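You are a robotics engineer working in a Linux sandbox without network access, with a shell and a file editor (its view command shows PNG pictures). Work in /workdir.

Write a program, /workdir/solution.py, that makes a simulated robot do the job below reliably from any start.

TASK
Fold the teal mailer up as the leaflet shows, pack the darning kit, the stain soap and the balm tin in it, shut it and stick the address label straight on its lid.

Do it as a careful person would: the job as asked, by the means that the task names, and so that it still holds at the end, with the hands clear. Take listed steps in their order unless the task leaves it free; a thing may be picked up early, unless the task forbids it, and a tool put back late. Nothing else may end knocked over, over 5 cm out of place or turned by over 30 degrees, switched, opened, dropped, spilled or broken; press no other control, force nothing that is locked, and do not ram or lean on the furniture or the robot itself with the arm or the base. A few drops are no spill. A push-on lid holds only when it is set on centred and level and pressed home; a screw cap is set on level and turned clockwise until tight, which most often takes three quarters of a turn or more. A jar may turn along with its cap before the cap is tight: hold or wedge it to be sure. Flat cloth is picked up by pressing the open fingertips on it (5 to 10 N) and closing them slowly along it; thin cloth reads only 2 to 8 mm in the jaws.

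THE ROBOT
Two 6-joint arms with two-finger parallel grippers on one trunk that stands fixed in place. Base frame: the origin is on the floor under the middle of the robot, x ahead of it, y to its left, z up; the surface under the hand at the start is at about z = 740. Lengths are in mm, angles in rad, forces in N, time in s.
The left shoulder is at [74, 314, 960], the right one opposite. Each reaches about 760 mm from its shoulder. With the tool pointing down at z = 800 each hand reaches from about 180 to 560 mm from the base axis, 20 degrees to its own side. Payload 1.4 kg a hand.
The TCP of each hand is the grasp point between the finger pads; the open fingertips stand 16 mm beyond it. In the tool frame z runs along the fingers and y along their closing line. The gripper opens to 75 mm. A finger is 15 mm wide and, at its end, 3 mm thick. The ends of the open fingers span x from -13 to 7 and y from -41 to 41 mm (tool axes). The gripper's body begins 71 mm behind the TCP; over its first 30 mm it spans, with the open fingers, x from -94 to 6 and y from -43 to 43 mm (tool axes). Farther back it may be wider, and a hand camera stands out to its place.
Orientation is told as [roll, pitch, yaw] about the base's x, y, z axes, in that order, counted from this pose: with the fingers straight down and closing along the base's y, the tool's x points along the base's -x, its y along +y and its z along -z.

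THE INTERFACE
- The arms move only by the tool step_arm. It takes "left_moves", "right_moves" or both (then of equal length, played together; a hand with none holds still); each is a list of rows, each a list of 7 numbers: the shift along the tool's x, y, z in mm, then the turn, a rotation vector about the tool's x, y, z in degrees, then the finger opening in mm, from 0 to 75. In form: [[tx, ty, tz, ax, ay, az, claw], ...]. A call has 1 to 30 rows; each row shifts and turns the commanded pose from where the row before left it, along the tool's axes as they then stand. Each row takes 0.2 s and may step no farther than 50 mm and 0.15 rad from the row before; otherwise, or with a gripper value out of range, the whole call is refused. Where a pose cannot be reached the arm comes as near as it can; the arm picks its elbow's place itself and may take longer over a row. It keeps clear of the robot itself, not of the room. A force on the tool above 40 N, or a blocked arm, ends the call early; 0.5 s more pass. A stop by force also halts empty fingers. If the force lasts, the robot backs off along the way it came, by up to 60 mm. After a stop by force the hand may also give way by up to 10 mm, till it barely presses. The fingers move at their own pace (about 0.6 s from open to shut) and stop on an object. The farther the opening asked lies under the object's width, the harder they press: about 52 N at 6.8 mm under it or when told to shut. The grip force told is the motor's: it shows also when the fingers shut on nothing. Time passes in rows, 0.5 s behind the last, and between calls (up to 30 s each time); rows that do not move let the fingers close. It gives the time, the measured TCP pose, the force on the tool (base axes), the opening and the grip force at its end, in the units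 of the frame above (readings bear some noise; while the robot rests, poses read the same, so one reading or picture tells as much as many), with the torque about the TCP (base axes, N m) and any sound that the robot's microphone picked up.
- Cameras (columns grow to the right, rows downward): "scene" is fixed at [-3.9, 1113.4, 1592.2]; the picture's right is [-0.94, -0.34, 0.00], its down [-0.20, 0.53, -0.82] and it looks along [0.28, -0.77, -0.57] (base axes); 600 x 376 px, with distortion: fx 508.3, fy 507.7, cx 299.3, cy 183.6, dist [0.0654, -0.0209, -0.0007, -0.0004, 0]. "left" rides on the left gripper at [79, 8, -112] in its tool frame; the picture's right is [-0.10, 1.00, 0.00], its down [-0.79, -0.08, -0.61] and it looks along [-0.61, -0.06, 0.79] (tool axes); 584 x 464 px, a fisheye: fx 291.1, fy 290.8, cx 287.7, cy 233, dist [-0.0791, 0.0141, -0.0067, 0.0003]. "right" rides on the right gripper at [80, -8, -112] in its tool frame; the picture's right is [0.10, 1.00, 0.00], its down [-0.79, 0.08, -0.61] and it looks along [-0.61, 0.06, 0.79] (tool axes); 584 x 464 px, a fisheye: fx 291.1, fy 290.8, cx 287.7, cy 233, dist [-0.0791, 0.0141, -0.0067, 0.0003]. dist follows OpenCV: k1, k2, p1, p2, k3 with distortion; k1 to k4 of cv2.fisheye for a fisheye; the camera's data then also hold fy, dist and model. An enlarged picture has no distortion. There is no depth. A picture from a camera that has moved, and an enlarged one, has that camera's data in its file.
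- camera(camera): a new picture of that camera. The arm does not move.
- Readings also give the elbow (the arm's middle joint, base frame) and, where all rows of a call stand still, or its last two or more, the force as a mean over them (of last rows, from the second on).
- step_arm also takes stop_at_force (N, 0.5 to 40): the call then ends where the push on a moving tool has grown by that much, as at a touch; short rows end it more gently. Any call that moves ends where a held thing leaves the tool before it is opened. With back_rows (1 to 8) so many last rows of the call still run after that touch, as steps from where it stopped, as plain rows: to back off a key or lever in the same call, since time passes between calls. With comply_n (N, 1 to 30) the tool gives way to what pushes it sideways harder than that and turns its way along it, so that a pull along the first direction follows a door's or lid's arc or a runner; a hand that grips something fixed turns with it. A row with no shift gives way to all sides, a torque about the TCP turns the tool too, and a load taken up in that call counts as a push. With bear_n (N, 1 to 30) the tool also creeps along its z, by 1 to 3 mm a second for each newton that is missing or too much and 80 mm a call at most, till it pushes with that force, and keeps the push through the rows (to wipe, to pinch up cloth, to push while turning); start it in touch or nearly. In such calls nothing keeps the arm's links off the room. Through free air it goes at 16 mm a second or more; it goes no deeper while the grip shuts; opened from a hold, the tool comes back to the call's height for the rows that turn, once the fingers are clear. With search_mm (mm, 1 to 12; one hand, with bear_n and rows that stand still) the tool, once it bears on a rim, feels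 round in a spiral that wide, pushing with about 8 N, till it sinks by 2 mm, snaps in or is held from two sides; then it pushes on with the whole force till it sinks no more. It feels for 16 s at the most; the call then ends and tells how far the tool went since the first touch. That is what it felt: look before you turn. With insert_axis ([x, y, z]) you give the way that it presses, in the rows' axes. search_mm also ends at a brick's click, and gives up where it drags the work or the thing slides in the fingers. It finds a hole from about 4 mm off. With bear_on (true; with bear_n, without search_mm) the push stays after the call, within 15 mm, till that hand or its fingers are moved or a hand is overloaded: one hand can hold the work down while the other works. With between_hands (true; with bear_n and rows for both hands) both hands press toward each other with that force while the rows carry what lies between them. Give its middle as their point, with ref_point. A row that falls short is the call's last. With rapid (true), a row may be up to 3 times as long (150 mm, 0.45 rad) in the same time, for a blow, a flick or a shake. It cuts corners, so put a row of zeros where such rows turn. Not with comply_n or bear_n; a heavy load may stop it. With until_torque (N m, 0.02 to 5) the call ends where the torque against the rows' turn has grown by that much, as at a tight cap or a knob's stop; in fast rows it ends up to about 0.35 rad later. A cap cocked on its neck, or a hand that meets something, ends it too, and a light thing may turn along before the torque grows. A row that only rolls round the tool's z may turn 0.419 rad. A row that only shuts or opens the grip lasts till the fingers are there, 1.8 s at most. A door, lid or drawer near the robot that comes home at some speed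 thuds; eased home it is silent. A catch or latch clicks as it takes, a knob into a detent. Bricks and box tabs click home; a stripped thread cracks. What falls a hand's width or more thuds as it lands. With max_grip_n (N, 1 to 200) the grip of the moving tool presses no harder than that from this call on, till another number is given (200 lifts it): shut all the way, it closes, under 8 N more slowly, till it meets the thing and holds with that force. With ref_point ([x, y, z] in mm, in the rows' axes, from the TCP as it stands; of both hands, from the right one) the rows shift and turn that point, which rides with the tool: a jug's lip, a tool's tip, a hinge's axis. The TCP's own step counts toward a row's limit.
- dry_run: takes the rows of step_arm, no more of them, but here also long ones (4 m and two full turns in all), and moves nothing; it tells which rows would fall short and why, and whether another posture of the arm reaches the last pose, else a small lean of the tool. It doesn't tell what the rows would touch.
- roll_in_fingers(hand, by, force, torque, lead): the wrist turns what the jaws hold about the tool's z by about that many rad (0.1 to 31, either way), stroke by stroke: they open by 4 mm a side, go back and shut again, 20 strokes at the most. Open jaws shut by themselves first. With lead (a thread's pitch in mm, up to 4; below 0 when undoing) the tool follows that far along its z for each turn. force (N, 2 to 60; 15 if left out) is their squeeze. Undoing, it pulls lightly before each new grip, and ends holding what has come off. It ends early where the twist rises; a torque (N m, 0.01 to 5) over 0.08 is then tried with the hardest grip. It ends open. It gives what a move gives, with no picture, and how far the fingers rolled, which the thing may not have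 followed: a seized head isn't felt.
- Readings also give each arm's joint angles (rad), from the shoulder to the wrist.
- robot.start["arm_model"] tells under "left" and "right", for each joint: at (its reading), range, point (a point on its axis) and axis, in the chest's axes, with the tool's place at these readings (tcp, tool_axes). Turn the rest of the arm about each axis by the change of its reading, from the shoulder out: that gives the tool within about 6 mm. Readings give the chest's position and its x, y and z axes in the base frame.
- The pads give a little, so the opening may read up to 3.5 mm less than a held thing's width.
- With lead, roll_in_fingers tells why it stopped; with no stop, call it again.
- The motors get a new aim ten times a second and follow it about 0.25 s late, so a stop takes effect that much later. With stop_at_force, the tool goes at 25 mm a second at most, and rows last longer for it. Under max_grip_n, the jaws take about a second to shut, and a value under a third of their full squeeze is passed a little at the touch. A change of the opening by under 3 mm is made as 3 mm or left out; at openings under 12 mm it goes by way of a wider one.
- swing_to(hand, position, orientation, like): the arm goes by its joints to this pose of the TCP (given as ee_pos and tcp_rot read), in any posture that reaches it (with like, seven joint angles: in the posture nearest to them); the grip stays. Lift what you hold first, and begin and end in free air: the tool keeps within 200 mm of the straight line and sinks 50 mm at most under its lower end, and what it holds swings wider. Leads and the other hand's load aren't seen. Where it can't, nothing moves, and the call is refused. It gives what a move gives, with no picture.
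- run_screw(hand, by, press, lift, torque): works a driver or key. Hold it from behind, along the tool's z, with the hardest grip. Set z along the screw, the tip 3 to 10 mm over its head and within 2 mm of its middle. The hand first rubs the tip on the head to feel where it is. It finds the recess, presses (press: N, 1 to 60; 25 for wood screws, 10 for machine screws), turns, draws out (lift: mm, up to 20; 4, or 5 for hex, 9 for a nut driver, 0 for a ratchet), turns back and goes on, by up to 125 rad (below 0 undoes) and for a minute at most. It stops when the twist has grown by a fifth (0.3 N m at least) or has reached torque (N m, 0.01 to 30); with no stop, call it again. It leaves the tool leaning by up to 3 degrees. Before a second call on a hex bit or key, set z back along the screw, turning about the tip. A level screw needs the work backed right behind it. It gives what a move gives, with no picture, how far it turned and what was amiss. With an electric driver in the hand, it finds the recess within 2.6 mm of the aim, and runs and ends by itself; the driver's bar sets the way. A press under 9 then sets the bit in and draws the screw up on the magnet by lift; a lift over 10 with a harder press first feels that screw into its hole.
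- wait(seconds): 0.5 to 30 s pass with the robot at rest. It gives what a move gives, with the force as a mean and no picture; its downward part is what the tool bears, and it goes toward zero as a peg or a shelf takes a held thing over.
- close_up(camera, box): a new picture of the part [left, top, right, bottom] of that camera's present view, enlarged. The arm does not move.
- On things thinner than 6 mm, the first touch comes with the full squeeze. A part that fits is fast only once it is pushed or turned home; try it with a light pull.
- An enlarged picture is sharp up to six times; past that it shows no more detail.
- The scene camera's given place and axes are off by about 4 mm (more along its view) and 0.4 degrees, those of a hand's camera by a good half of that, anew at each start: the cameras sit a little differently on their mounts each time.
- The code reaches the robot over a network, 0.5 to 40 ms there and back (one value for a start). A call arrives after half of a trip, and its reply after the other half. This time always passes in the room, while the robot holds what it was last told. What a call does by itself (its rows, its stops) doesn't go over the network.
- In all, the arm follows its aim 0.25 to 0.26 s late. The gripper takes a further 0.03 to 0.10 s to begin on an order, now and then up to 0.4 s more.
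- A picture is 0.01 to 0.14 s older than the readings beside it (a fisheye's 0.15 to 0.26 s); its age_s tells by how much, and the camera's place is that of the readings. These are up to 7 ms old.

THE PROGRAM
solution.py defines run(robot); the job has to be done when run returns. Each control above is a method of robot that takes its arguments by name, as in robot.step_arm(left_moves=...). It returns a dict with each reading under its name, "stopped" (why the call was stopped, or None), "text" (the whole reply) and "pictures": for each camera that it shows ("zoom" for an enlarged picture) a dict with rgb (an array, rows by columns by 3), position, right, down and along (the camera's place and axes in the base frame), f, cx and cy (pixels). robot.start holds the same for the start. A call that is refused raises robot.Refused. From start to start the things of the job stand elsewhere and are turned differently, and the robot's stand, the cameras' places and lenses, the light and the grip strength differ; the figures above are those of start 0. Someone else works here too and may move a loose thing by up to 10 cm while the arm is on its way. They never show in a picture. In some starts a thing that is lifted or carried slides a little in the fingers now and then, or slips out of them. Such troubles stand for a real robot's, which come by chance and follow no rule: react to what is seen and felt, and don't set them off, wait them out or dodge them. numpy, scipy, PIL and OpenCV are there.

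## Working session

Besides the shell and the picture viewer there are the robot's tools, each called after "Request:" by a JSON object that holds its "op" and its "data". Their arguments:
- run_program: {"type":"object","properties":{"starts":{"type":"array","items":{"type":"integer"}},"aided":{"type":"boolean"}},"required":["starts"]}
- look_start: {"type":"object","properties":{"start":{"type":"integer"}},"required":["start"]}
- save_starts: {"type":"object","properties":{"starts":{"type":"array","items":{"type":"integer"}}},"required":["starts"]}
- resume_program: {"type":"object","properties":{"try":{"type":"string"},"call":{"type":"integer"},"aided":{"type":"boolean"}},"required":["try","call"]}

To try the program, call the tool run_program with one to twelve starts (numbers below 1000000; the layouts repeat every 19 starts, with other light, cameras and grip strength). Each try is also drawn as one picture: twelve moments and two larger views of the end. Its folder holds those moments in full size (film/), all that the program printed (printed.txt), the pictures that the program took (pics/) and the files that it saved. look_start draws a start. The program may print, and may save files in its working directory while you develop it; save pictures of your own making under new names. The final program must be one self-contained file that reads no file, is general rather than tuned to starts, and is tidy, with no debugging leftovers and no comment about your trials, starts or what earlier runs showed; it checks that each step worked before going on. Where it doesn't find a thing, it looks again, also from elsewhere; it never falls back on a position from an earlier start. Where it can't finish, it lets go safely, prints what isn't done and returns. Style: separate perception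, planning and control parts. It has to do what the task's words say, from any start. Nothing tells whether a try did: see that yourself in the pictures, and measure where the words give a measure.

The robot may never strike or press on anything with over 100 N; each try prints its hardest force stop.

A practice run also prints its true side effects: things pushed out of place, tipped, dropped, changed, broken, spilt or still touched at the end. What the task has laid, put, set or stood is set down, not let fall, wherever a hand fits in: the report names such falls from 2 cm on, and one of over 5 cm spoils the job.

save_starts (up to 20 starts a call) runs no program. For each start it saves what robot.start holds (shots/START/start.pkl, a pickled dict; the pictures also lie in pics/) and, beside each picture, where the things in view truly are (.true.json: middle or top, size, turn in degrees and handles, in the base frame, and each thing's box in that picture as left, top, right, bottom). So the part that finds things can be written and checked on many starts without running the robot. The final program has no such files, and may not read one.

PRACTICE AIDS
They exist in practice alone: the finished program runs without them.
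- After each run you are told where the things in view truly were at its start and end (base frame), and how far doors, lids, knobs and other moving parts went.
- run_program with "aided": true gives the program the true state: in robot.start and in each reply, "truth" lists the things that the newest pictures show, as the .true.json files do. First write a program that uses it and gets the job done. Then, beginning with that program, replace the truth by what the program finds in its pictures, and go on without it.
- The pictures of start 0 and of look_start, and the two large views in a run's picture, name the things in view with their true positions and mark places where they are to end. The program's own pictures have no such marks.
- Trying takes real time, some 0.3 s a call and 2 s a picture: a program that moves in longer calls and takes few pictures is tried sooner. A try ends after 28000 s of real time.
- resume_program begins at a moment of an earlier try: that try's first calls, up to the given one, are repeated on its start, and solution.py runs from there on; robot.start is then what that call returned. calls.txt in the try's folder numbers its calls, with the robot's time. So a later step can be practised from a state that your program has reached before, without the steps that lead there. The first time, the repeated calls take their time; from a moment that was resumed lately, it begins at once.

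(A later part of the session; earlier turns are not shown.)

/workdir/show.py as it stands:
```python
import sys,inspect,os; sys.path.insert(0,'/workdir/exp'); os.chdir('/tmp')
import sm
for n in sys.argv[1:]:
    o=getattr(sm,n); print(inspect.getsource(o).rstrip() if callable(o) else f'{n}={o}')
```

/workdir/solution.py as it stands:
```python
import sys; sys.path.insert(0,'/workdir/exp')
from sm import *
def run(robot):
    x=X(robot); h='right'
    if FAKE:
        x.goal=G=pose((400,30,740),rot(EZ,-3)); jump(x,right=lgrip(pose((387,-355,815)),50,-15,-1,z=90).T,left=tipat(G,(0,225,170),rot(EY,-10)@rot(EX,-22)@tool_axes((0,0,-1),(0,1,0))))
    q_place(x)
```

View /workdir/v/a.png

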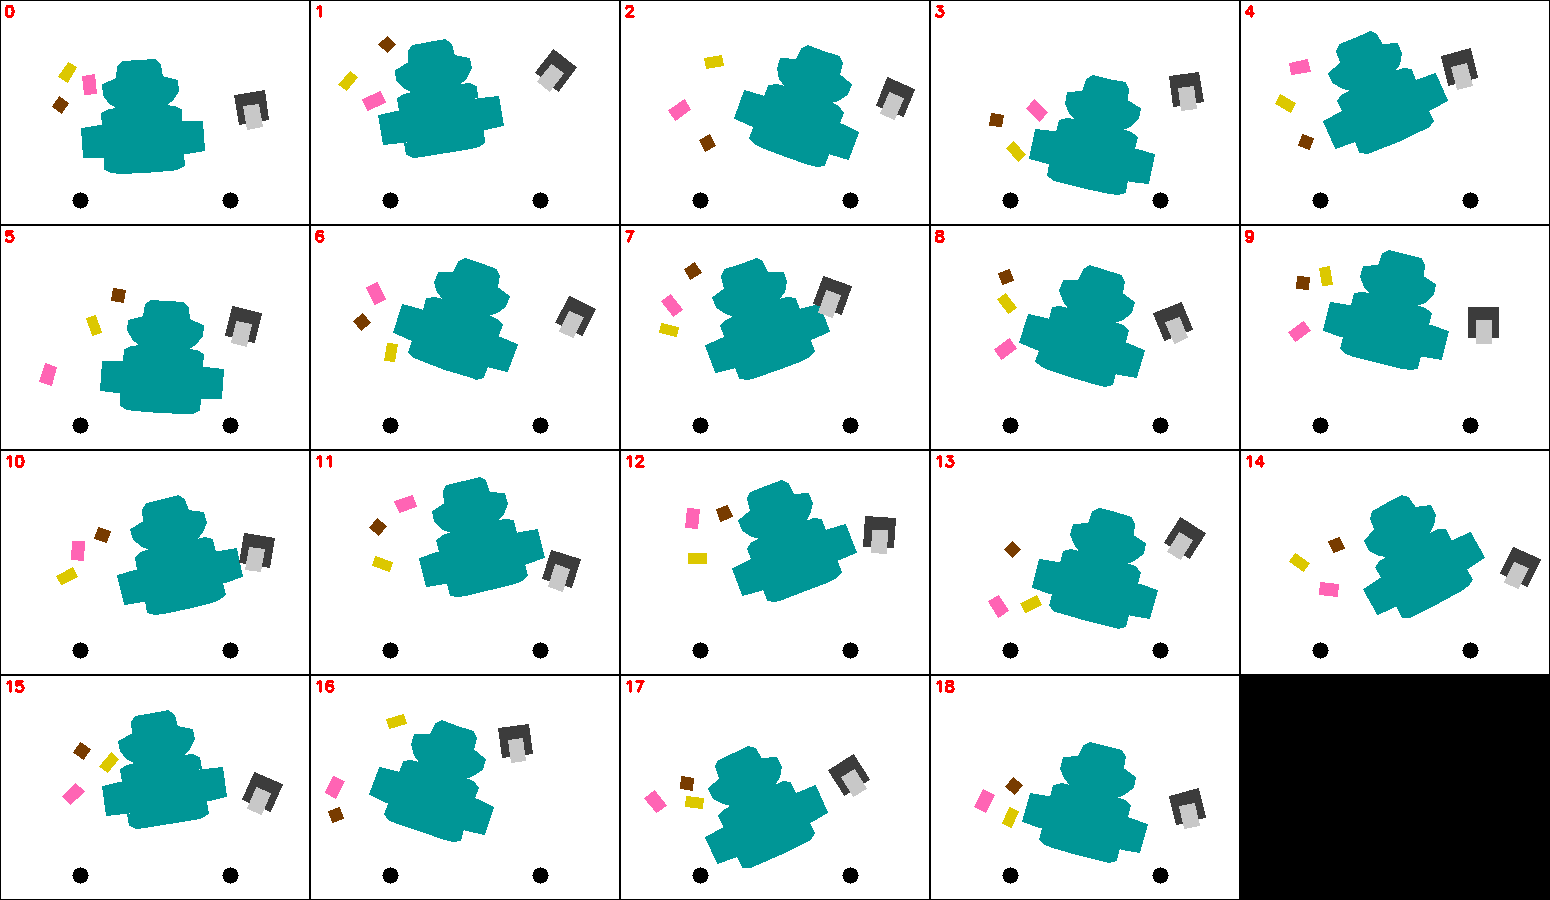

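View /workdir/v/scenes0.png

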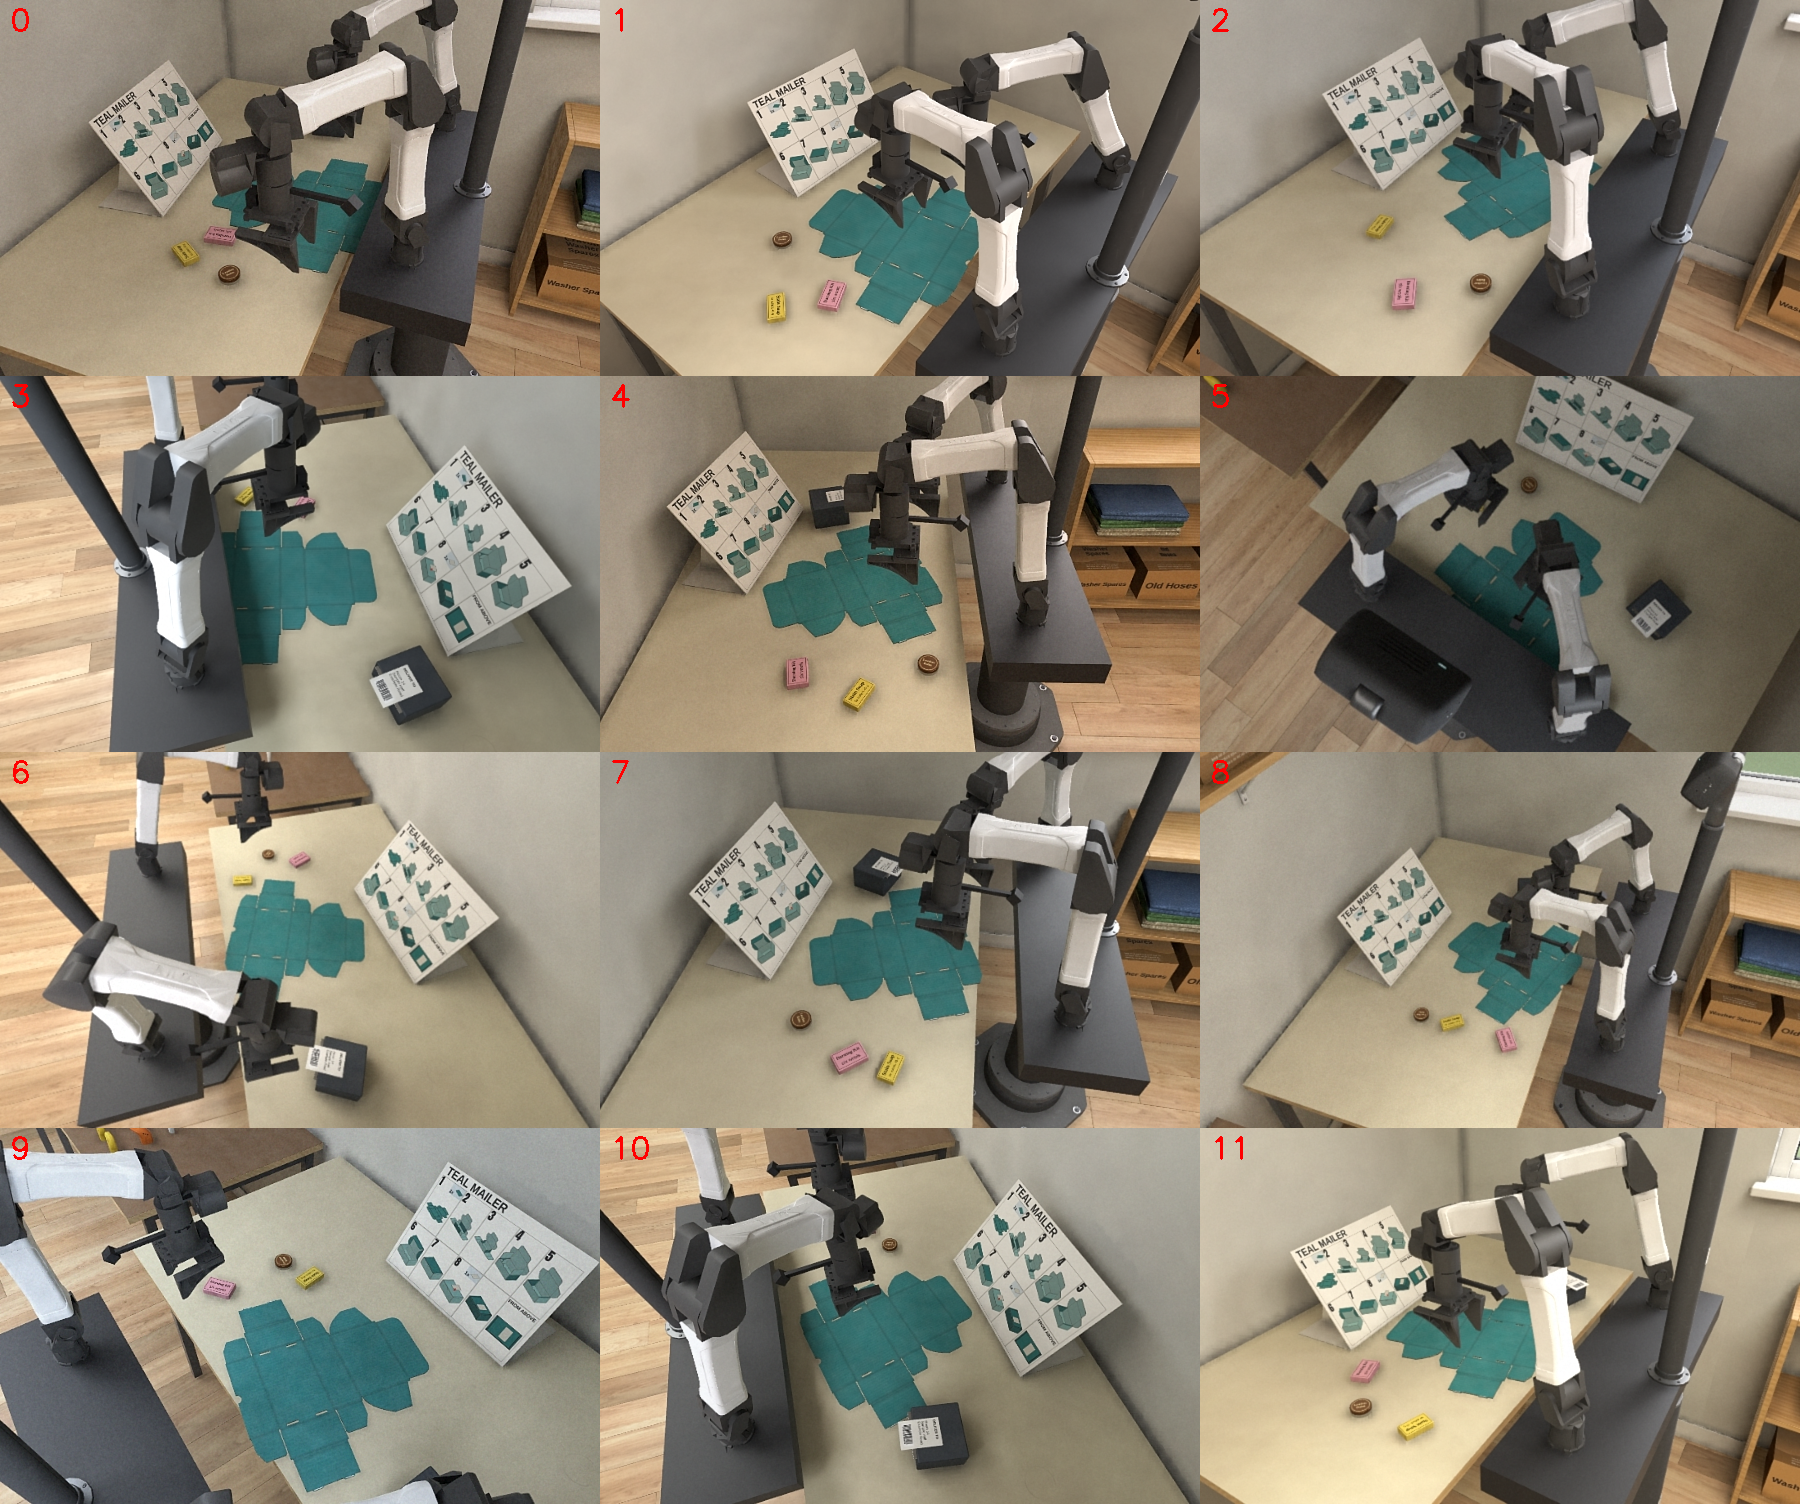

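View /workdir/v/scenes1.png

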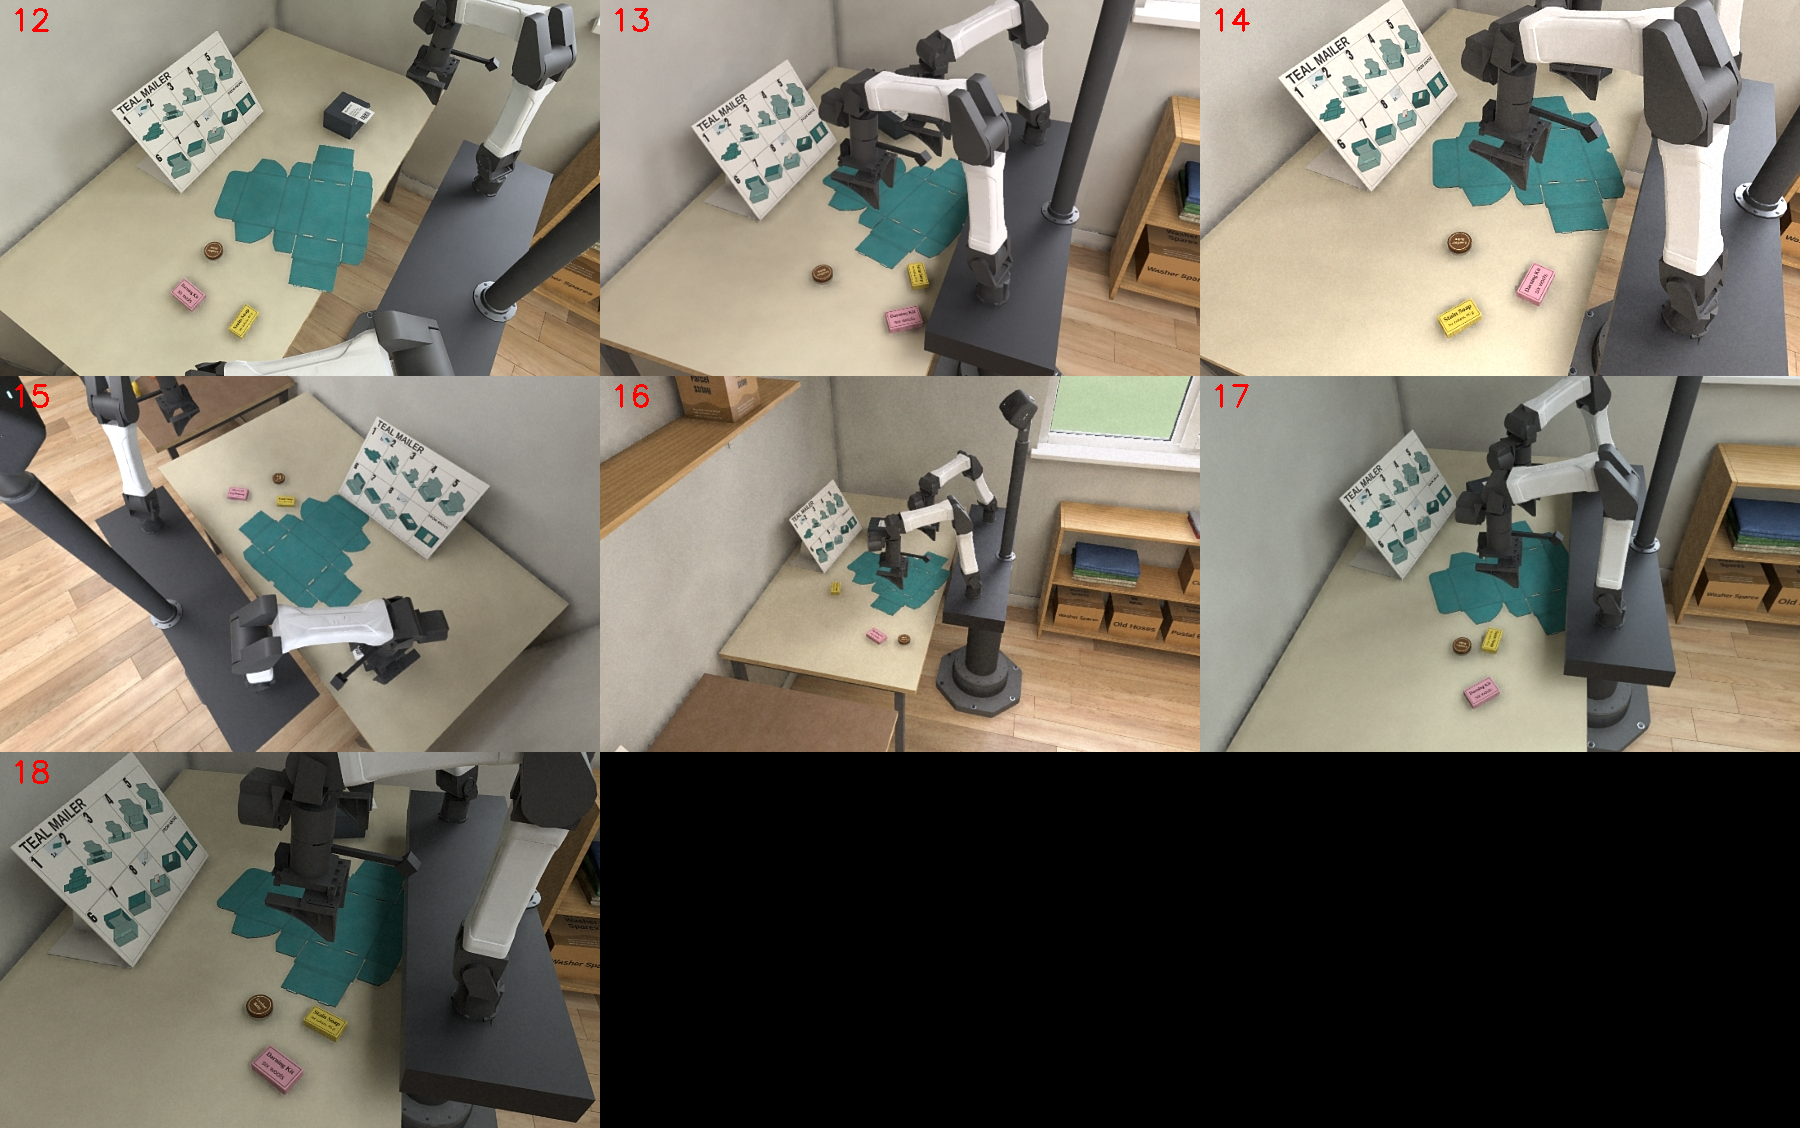

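```bash
cd /workdir
wc -l fit0.py fit1.py fit2.py exp/mkcal.py; cat fit0.py | head -40; cat exp/mkcal.py; ls runs/078_start9/pics | head -5; ls runs/007_start9/pics | wc -l
```

```text
  70 fit0.py
  35 fit1.py
  38 fit2.py
  19 exp/mkcal.py
 162 total
import sys,pickle; sys.path.insert(0,'src'); sys.path.insert(0,'exp')
from camera import *
from off import CH
np.set_printoptions(precision=2,suppress=True,linewidth=200)
# straight segments of the half outline, card on the left hand side irrelevant: (p0,p1,outward normal)
SEG=[((-131,14),(-131,96),(-1,0)),((-129,104),(-127,130),(-1,0)),((-125,136),(-114.5,156),(-1,1)),((-110,159),(-73,159),(0,1)),
((-60,182),(-58,240),(-1,0)),((-16,243),(16,243),(0,1)),((60,182),(58,240),(1,0)),((110,159),(73,159),(0,1)),((125,136),(114.5,156),(1,1)),((129,112),(127.3,130),(1,0)),
((190,150),(225,150),(0,1)),((229.5,146),(246.5,96),(1,.3)),((260,87),(294,87),(0,1)),((316,64),(316,1),(1,0))]
def points(off=None):
    P=[];N=[];I=[]
    for k,(a,b,n) in enumerate(SEG):
        a=np.array(a,float);b=np.array(b,float);t=unit(b-a);m=vec(-t[1],t[0]);m*=np.sign(m@n)
        c=max(3,int(np.linalg.norm(b-a)/4))
        for s in np.linspace(0,1,c):
            p=a+s*(b-a)
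            if off is not None: p=p+m*(off[k,0]*(1-s)+off[k,1]*s)
            for sg in (1,-1): P.append((p[0],sg*p[1],0));N.append((m[0],sg*m[1],0));I.append((k,s))
    return np.array(P),np.array(N),np.array(I)
def tealness(rgb):
    f=rgb.astype(np.float32); return (0.5*(f[...,1]+f[...,2])-f[...,0])
def edges(v,F,cam,P,N,rng):
    facing=((cam[:3,3]-P)*N).sum(1)>0
    Q=P+np.outer(np.where(facing,0.5,3.0),EZ)
    uv=v.project(Q,cam); t=v.project(Q+np.cross(EZ,N),cam)-uv; n=np.stack([-t[:,1],t[:,0]],1); n/=np.linalg.norm(n,axis=1)[:,None]
    n*=np.sign(((v.project(Q+N,cam)-uv)*n).sum(1))[:,None]
    s=np.arange(-rng-3,rng+3.01,0.5); S=uv[:,None]+n[:,None]*s[None,:,None]
    f=sample(F,S); L=sample(v.rgb[...,0].astype(np.float32),S)
    g=L[:,2:]-L[:,:-2]; g=g[:,5:-5]
    ins=f[:,:-12]; out=f[:,12:]
    g=np.where((ins>20)&(out<12)&(L[:,12:]>L[:,:-12]+40),g,0)
    i=g.argmax(1); r=np.arange(len(P)); ok=(g[r,i]>8)&(i>0)&(i<g.shape[1]-1)&v.inside(uv,6)
    i=np.clip(i,1,g.shape[1]-2); a,b,c=g[r,i-1],g[r,i],g[r,i+1]
    d=s[6:-6][i]+0.5*0.5*(a-c)/np.minimum(a-2*b+c,-1e-3)
    return Q,uv+n*d[:,None],n,ok
def fit(v,cam,P,N):
    F=tealness(v.rgb)
    for rng in (40,30,20,12,6,4,3,3):
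        Q,m,n,ok=edges(v,F,cam,P,N,rng)
        for it in range(4):
            def res(c): return ((v.project(Q[ok],c)-m[ok])*n[ok]).sum(1)
import sys,pickle; sys.path.insert(0,'src')
from arms import *
from scipy.optimize import least_squares
np.set_printoptions(precision=2,suppress=True,linewidth=220)
out,_=pickle.load(open('exp/cal.pkl','rb')); C={}
for name,O in out.items():
  n=int(name.split("start")[1]); st=pickle.load(open(f'shots/{n}/start.pkl','rb')); C[n]={}
  for h in HANDS:
    a=Arm(h,st); D=[]
    for o in O:
        if o['h']==h and o['good']: a.update(o['read']); D.append((a.q,a.sag(a.q),inv(a.read)@o['cam_read'],o['cam']))
    def res(x,full=True):
        r=[]
        for q,s,m,c in D:
            T=a.true_at(q,x,s)@m@pose(x[12:15],exp_rot(np.radians(x[15:18]))); P=apply(c,(0,0,250))
            r.append(np.r_[P-apply(T,(0,0,250)),np.degrees(rotvec(c[:3,:3]@T[:3,:3].T))*4])
        return np.r_[np.ravel(r),x/np.r_[1,1,1,5,2,2,15,15,15,.5,.5,.5,3,3,8,.3,.3,.3]] if full else np.array(r)
    s=least_squares(res,np.zeros(18)); print(n,h,np.sqrt((res(s.x,False)**2).mean(0)),s.x); C[n][h]=s.x
pickle.dump(C,open('exp/calib.pkl','wb'))
254_zoom.json
254_zoom.png
261_zoom.json
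261_zoom.png
264_zoom.json
110
```

```bash
cd /workdir && ls -la . src exp && wc -l src/*.py exp/*.py
```

```text
.:
total 116
drwxr-xr-x  9 agent agent  4096 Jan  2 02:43 .
drwxr-xr-x 22 root  root   4096 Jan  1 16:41 ..
drwxr-xr-x  3 agent agent  4096 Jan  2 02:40 exp
-rw-r--r--  1 agent agent  1831 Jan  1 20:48 fake.py
-rw-r--r--  1 agent agent  4208 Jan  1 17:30 fit0.py
-rw-r--r--  1 agent agent  2046 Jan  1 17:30 fit1.py
-rw-r--r--  1 agent agent  2138 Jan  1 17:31 fit2.py
-rw-r--r--  1 agent agent   936 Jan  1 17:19 g1.py
-rw-r--r--  1 agent agent   515 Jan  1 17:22 g2.py
-rwxr-xr-x  1 agent agent   609 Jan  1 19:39 last.sh
-rw-r--r--  1 agent agent  1635 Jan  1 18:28 lay.py
-rw-r--r--  1 agent agent     0 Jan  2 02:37 log.txt
drwxr-xr-x  2 agent agent  4096 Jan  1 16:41 pics
-rw-r--r--  1 agent agent  1494 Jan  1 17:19 rect.py
drwxr-xr-x 84 agent agent  4096 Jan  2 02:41 runs
drwxr-xr-x 21 agent agent  4096 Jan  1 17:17 shots
-rw-r--r--  1 agent agent   197 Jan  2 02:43 show.py
-rw-r--r--  1 agent agent   318 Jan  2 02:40 solution.py
drwxr-xr-x  3 agent agent  4096 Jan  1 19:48 src
drwxr-xr-x  3 agent agent  4096 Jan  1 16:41 start0
-rw-r--r--  1 agent agent  2472 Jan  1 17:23 t.out
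-rw-r--r--  1 agent agent   948 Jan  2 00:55 t.py
-rw-r--r--  1 agent agent   657 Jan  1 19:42 t2.py
-rw-r--r--  1 agent agent   829 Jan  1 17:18 tile.py
drwxr-xr-x  2 agent agent  4096 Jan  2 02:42 v

exp:
total 376
drwxr-xr-x 3 agent agent   4096 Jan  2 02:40 .
drwxr-xr-x 9 agent agent   4096 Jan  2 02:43 ..
drwxr-xr-x 2 agent agent   4096 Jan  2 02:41 __pycache__
-rw-r--r-- 1 agent agent 245507 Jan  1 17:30 cal.pkl
-rw-r--r-- 1 agent agent    849 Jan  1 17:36 calib.pkl
-rw-r--r-- 1 agent agent  12625 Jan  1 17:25 calposes.pkl
-rw-r--r-- 1 agent agent   5870 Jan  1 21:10 clear.py
-rw-r--r-- 1 agent agent   1042 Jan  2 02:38 dl.py
-rw-r--r-- 1 agent agent   1418 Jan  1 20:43 gen.py
-rw-r--r-- 1 agent agent   1025 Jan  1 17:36 mkcal.py
-rw-r--r-- 1 agent agent    379 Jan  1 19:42 off.py
-rw-r--r-- 1 agent agent   9306 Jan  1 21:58 sc.py
-rw-r--r-- 1 agent agent   4750 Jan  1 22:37 sh.py
-rw-r--r-- 1 agent agent   8575 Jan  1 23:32 sk.py
-rw-r--r-- 1 agent agent  19679 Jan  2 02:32 sl.py
-rw-r--r-- 1 agent agent   2204 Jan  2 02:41 sm.py
-rw-r--r-- 1 agent agent  11375 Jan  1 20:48 st.py
-rw-r--r-- 1 agent agent   2249 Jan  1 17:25 x0.py
-rw-r--r-- 1 agent agent   5841 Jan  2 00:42 x1.py

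src:
total 40
drwxr-xr-x 3 agent agent 4096 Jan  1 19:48 .
drwxr-xr-x 9 agent agent 4096 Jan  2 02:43 ..
drwxr-xr-x 2 agent agent 4096 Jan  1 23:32 __pycache__
-rw-r--r-- 1 agent agent 9204 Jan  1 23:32 arms.py
-rw-r--r-- 1 agent agent 3287 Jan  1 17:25 camera.py
-rw-r--r-- 1 agent agent 5661 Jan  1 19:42 geom.py
-rw-r--r-- 1 agent agent 2049 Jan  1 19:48 mailer.py
  205 src/arms.py
   74 src/camera.py
  167 src/geom.py
   44 src/mailer.py
  109 exp/clear.py
   26 exp/dl.py
   27 exp/gen.py
   19 exp/mkcal.py
    9 exp/off.py
  117 exp/sc.py
   58 exp/sh.py
  106 exp/sk.py
  258 exp/sl.py
   32 exp/sm.py
  162 exp/st.py
   41 exp/x0.py
   99 exp/x1.py
 1553 total
```

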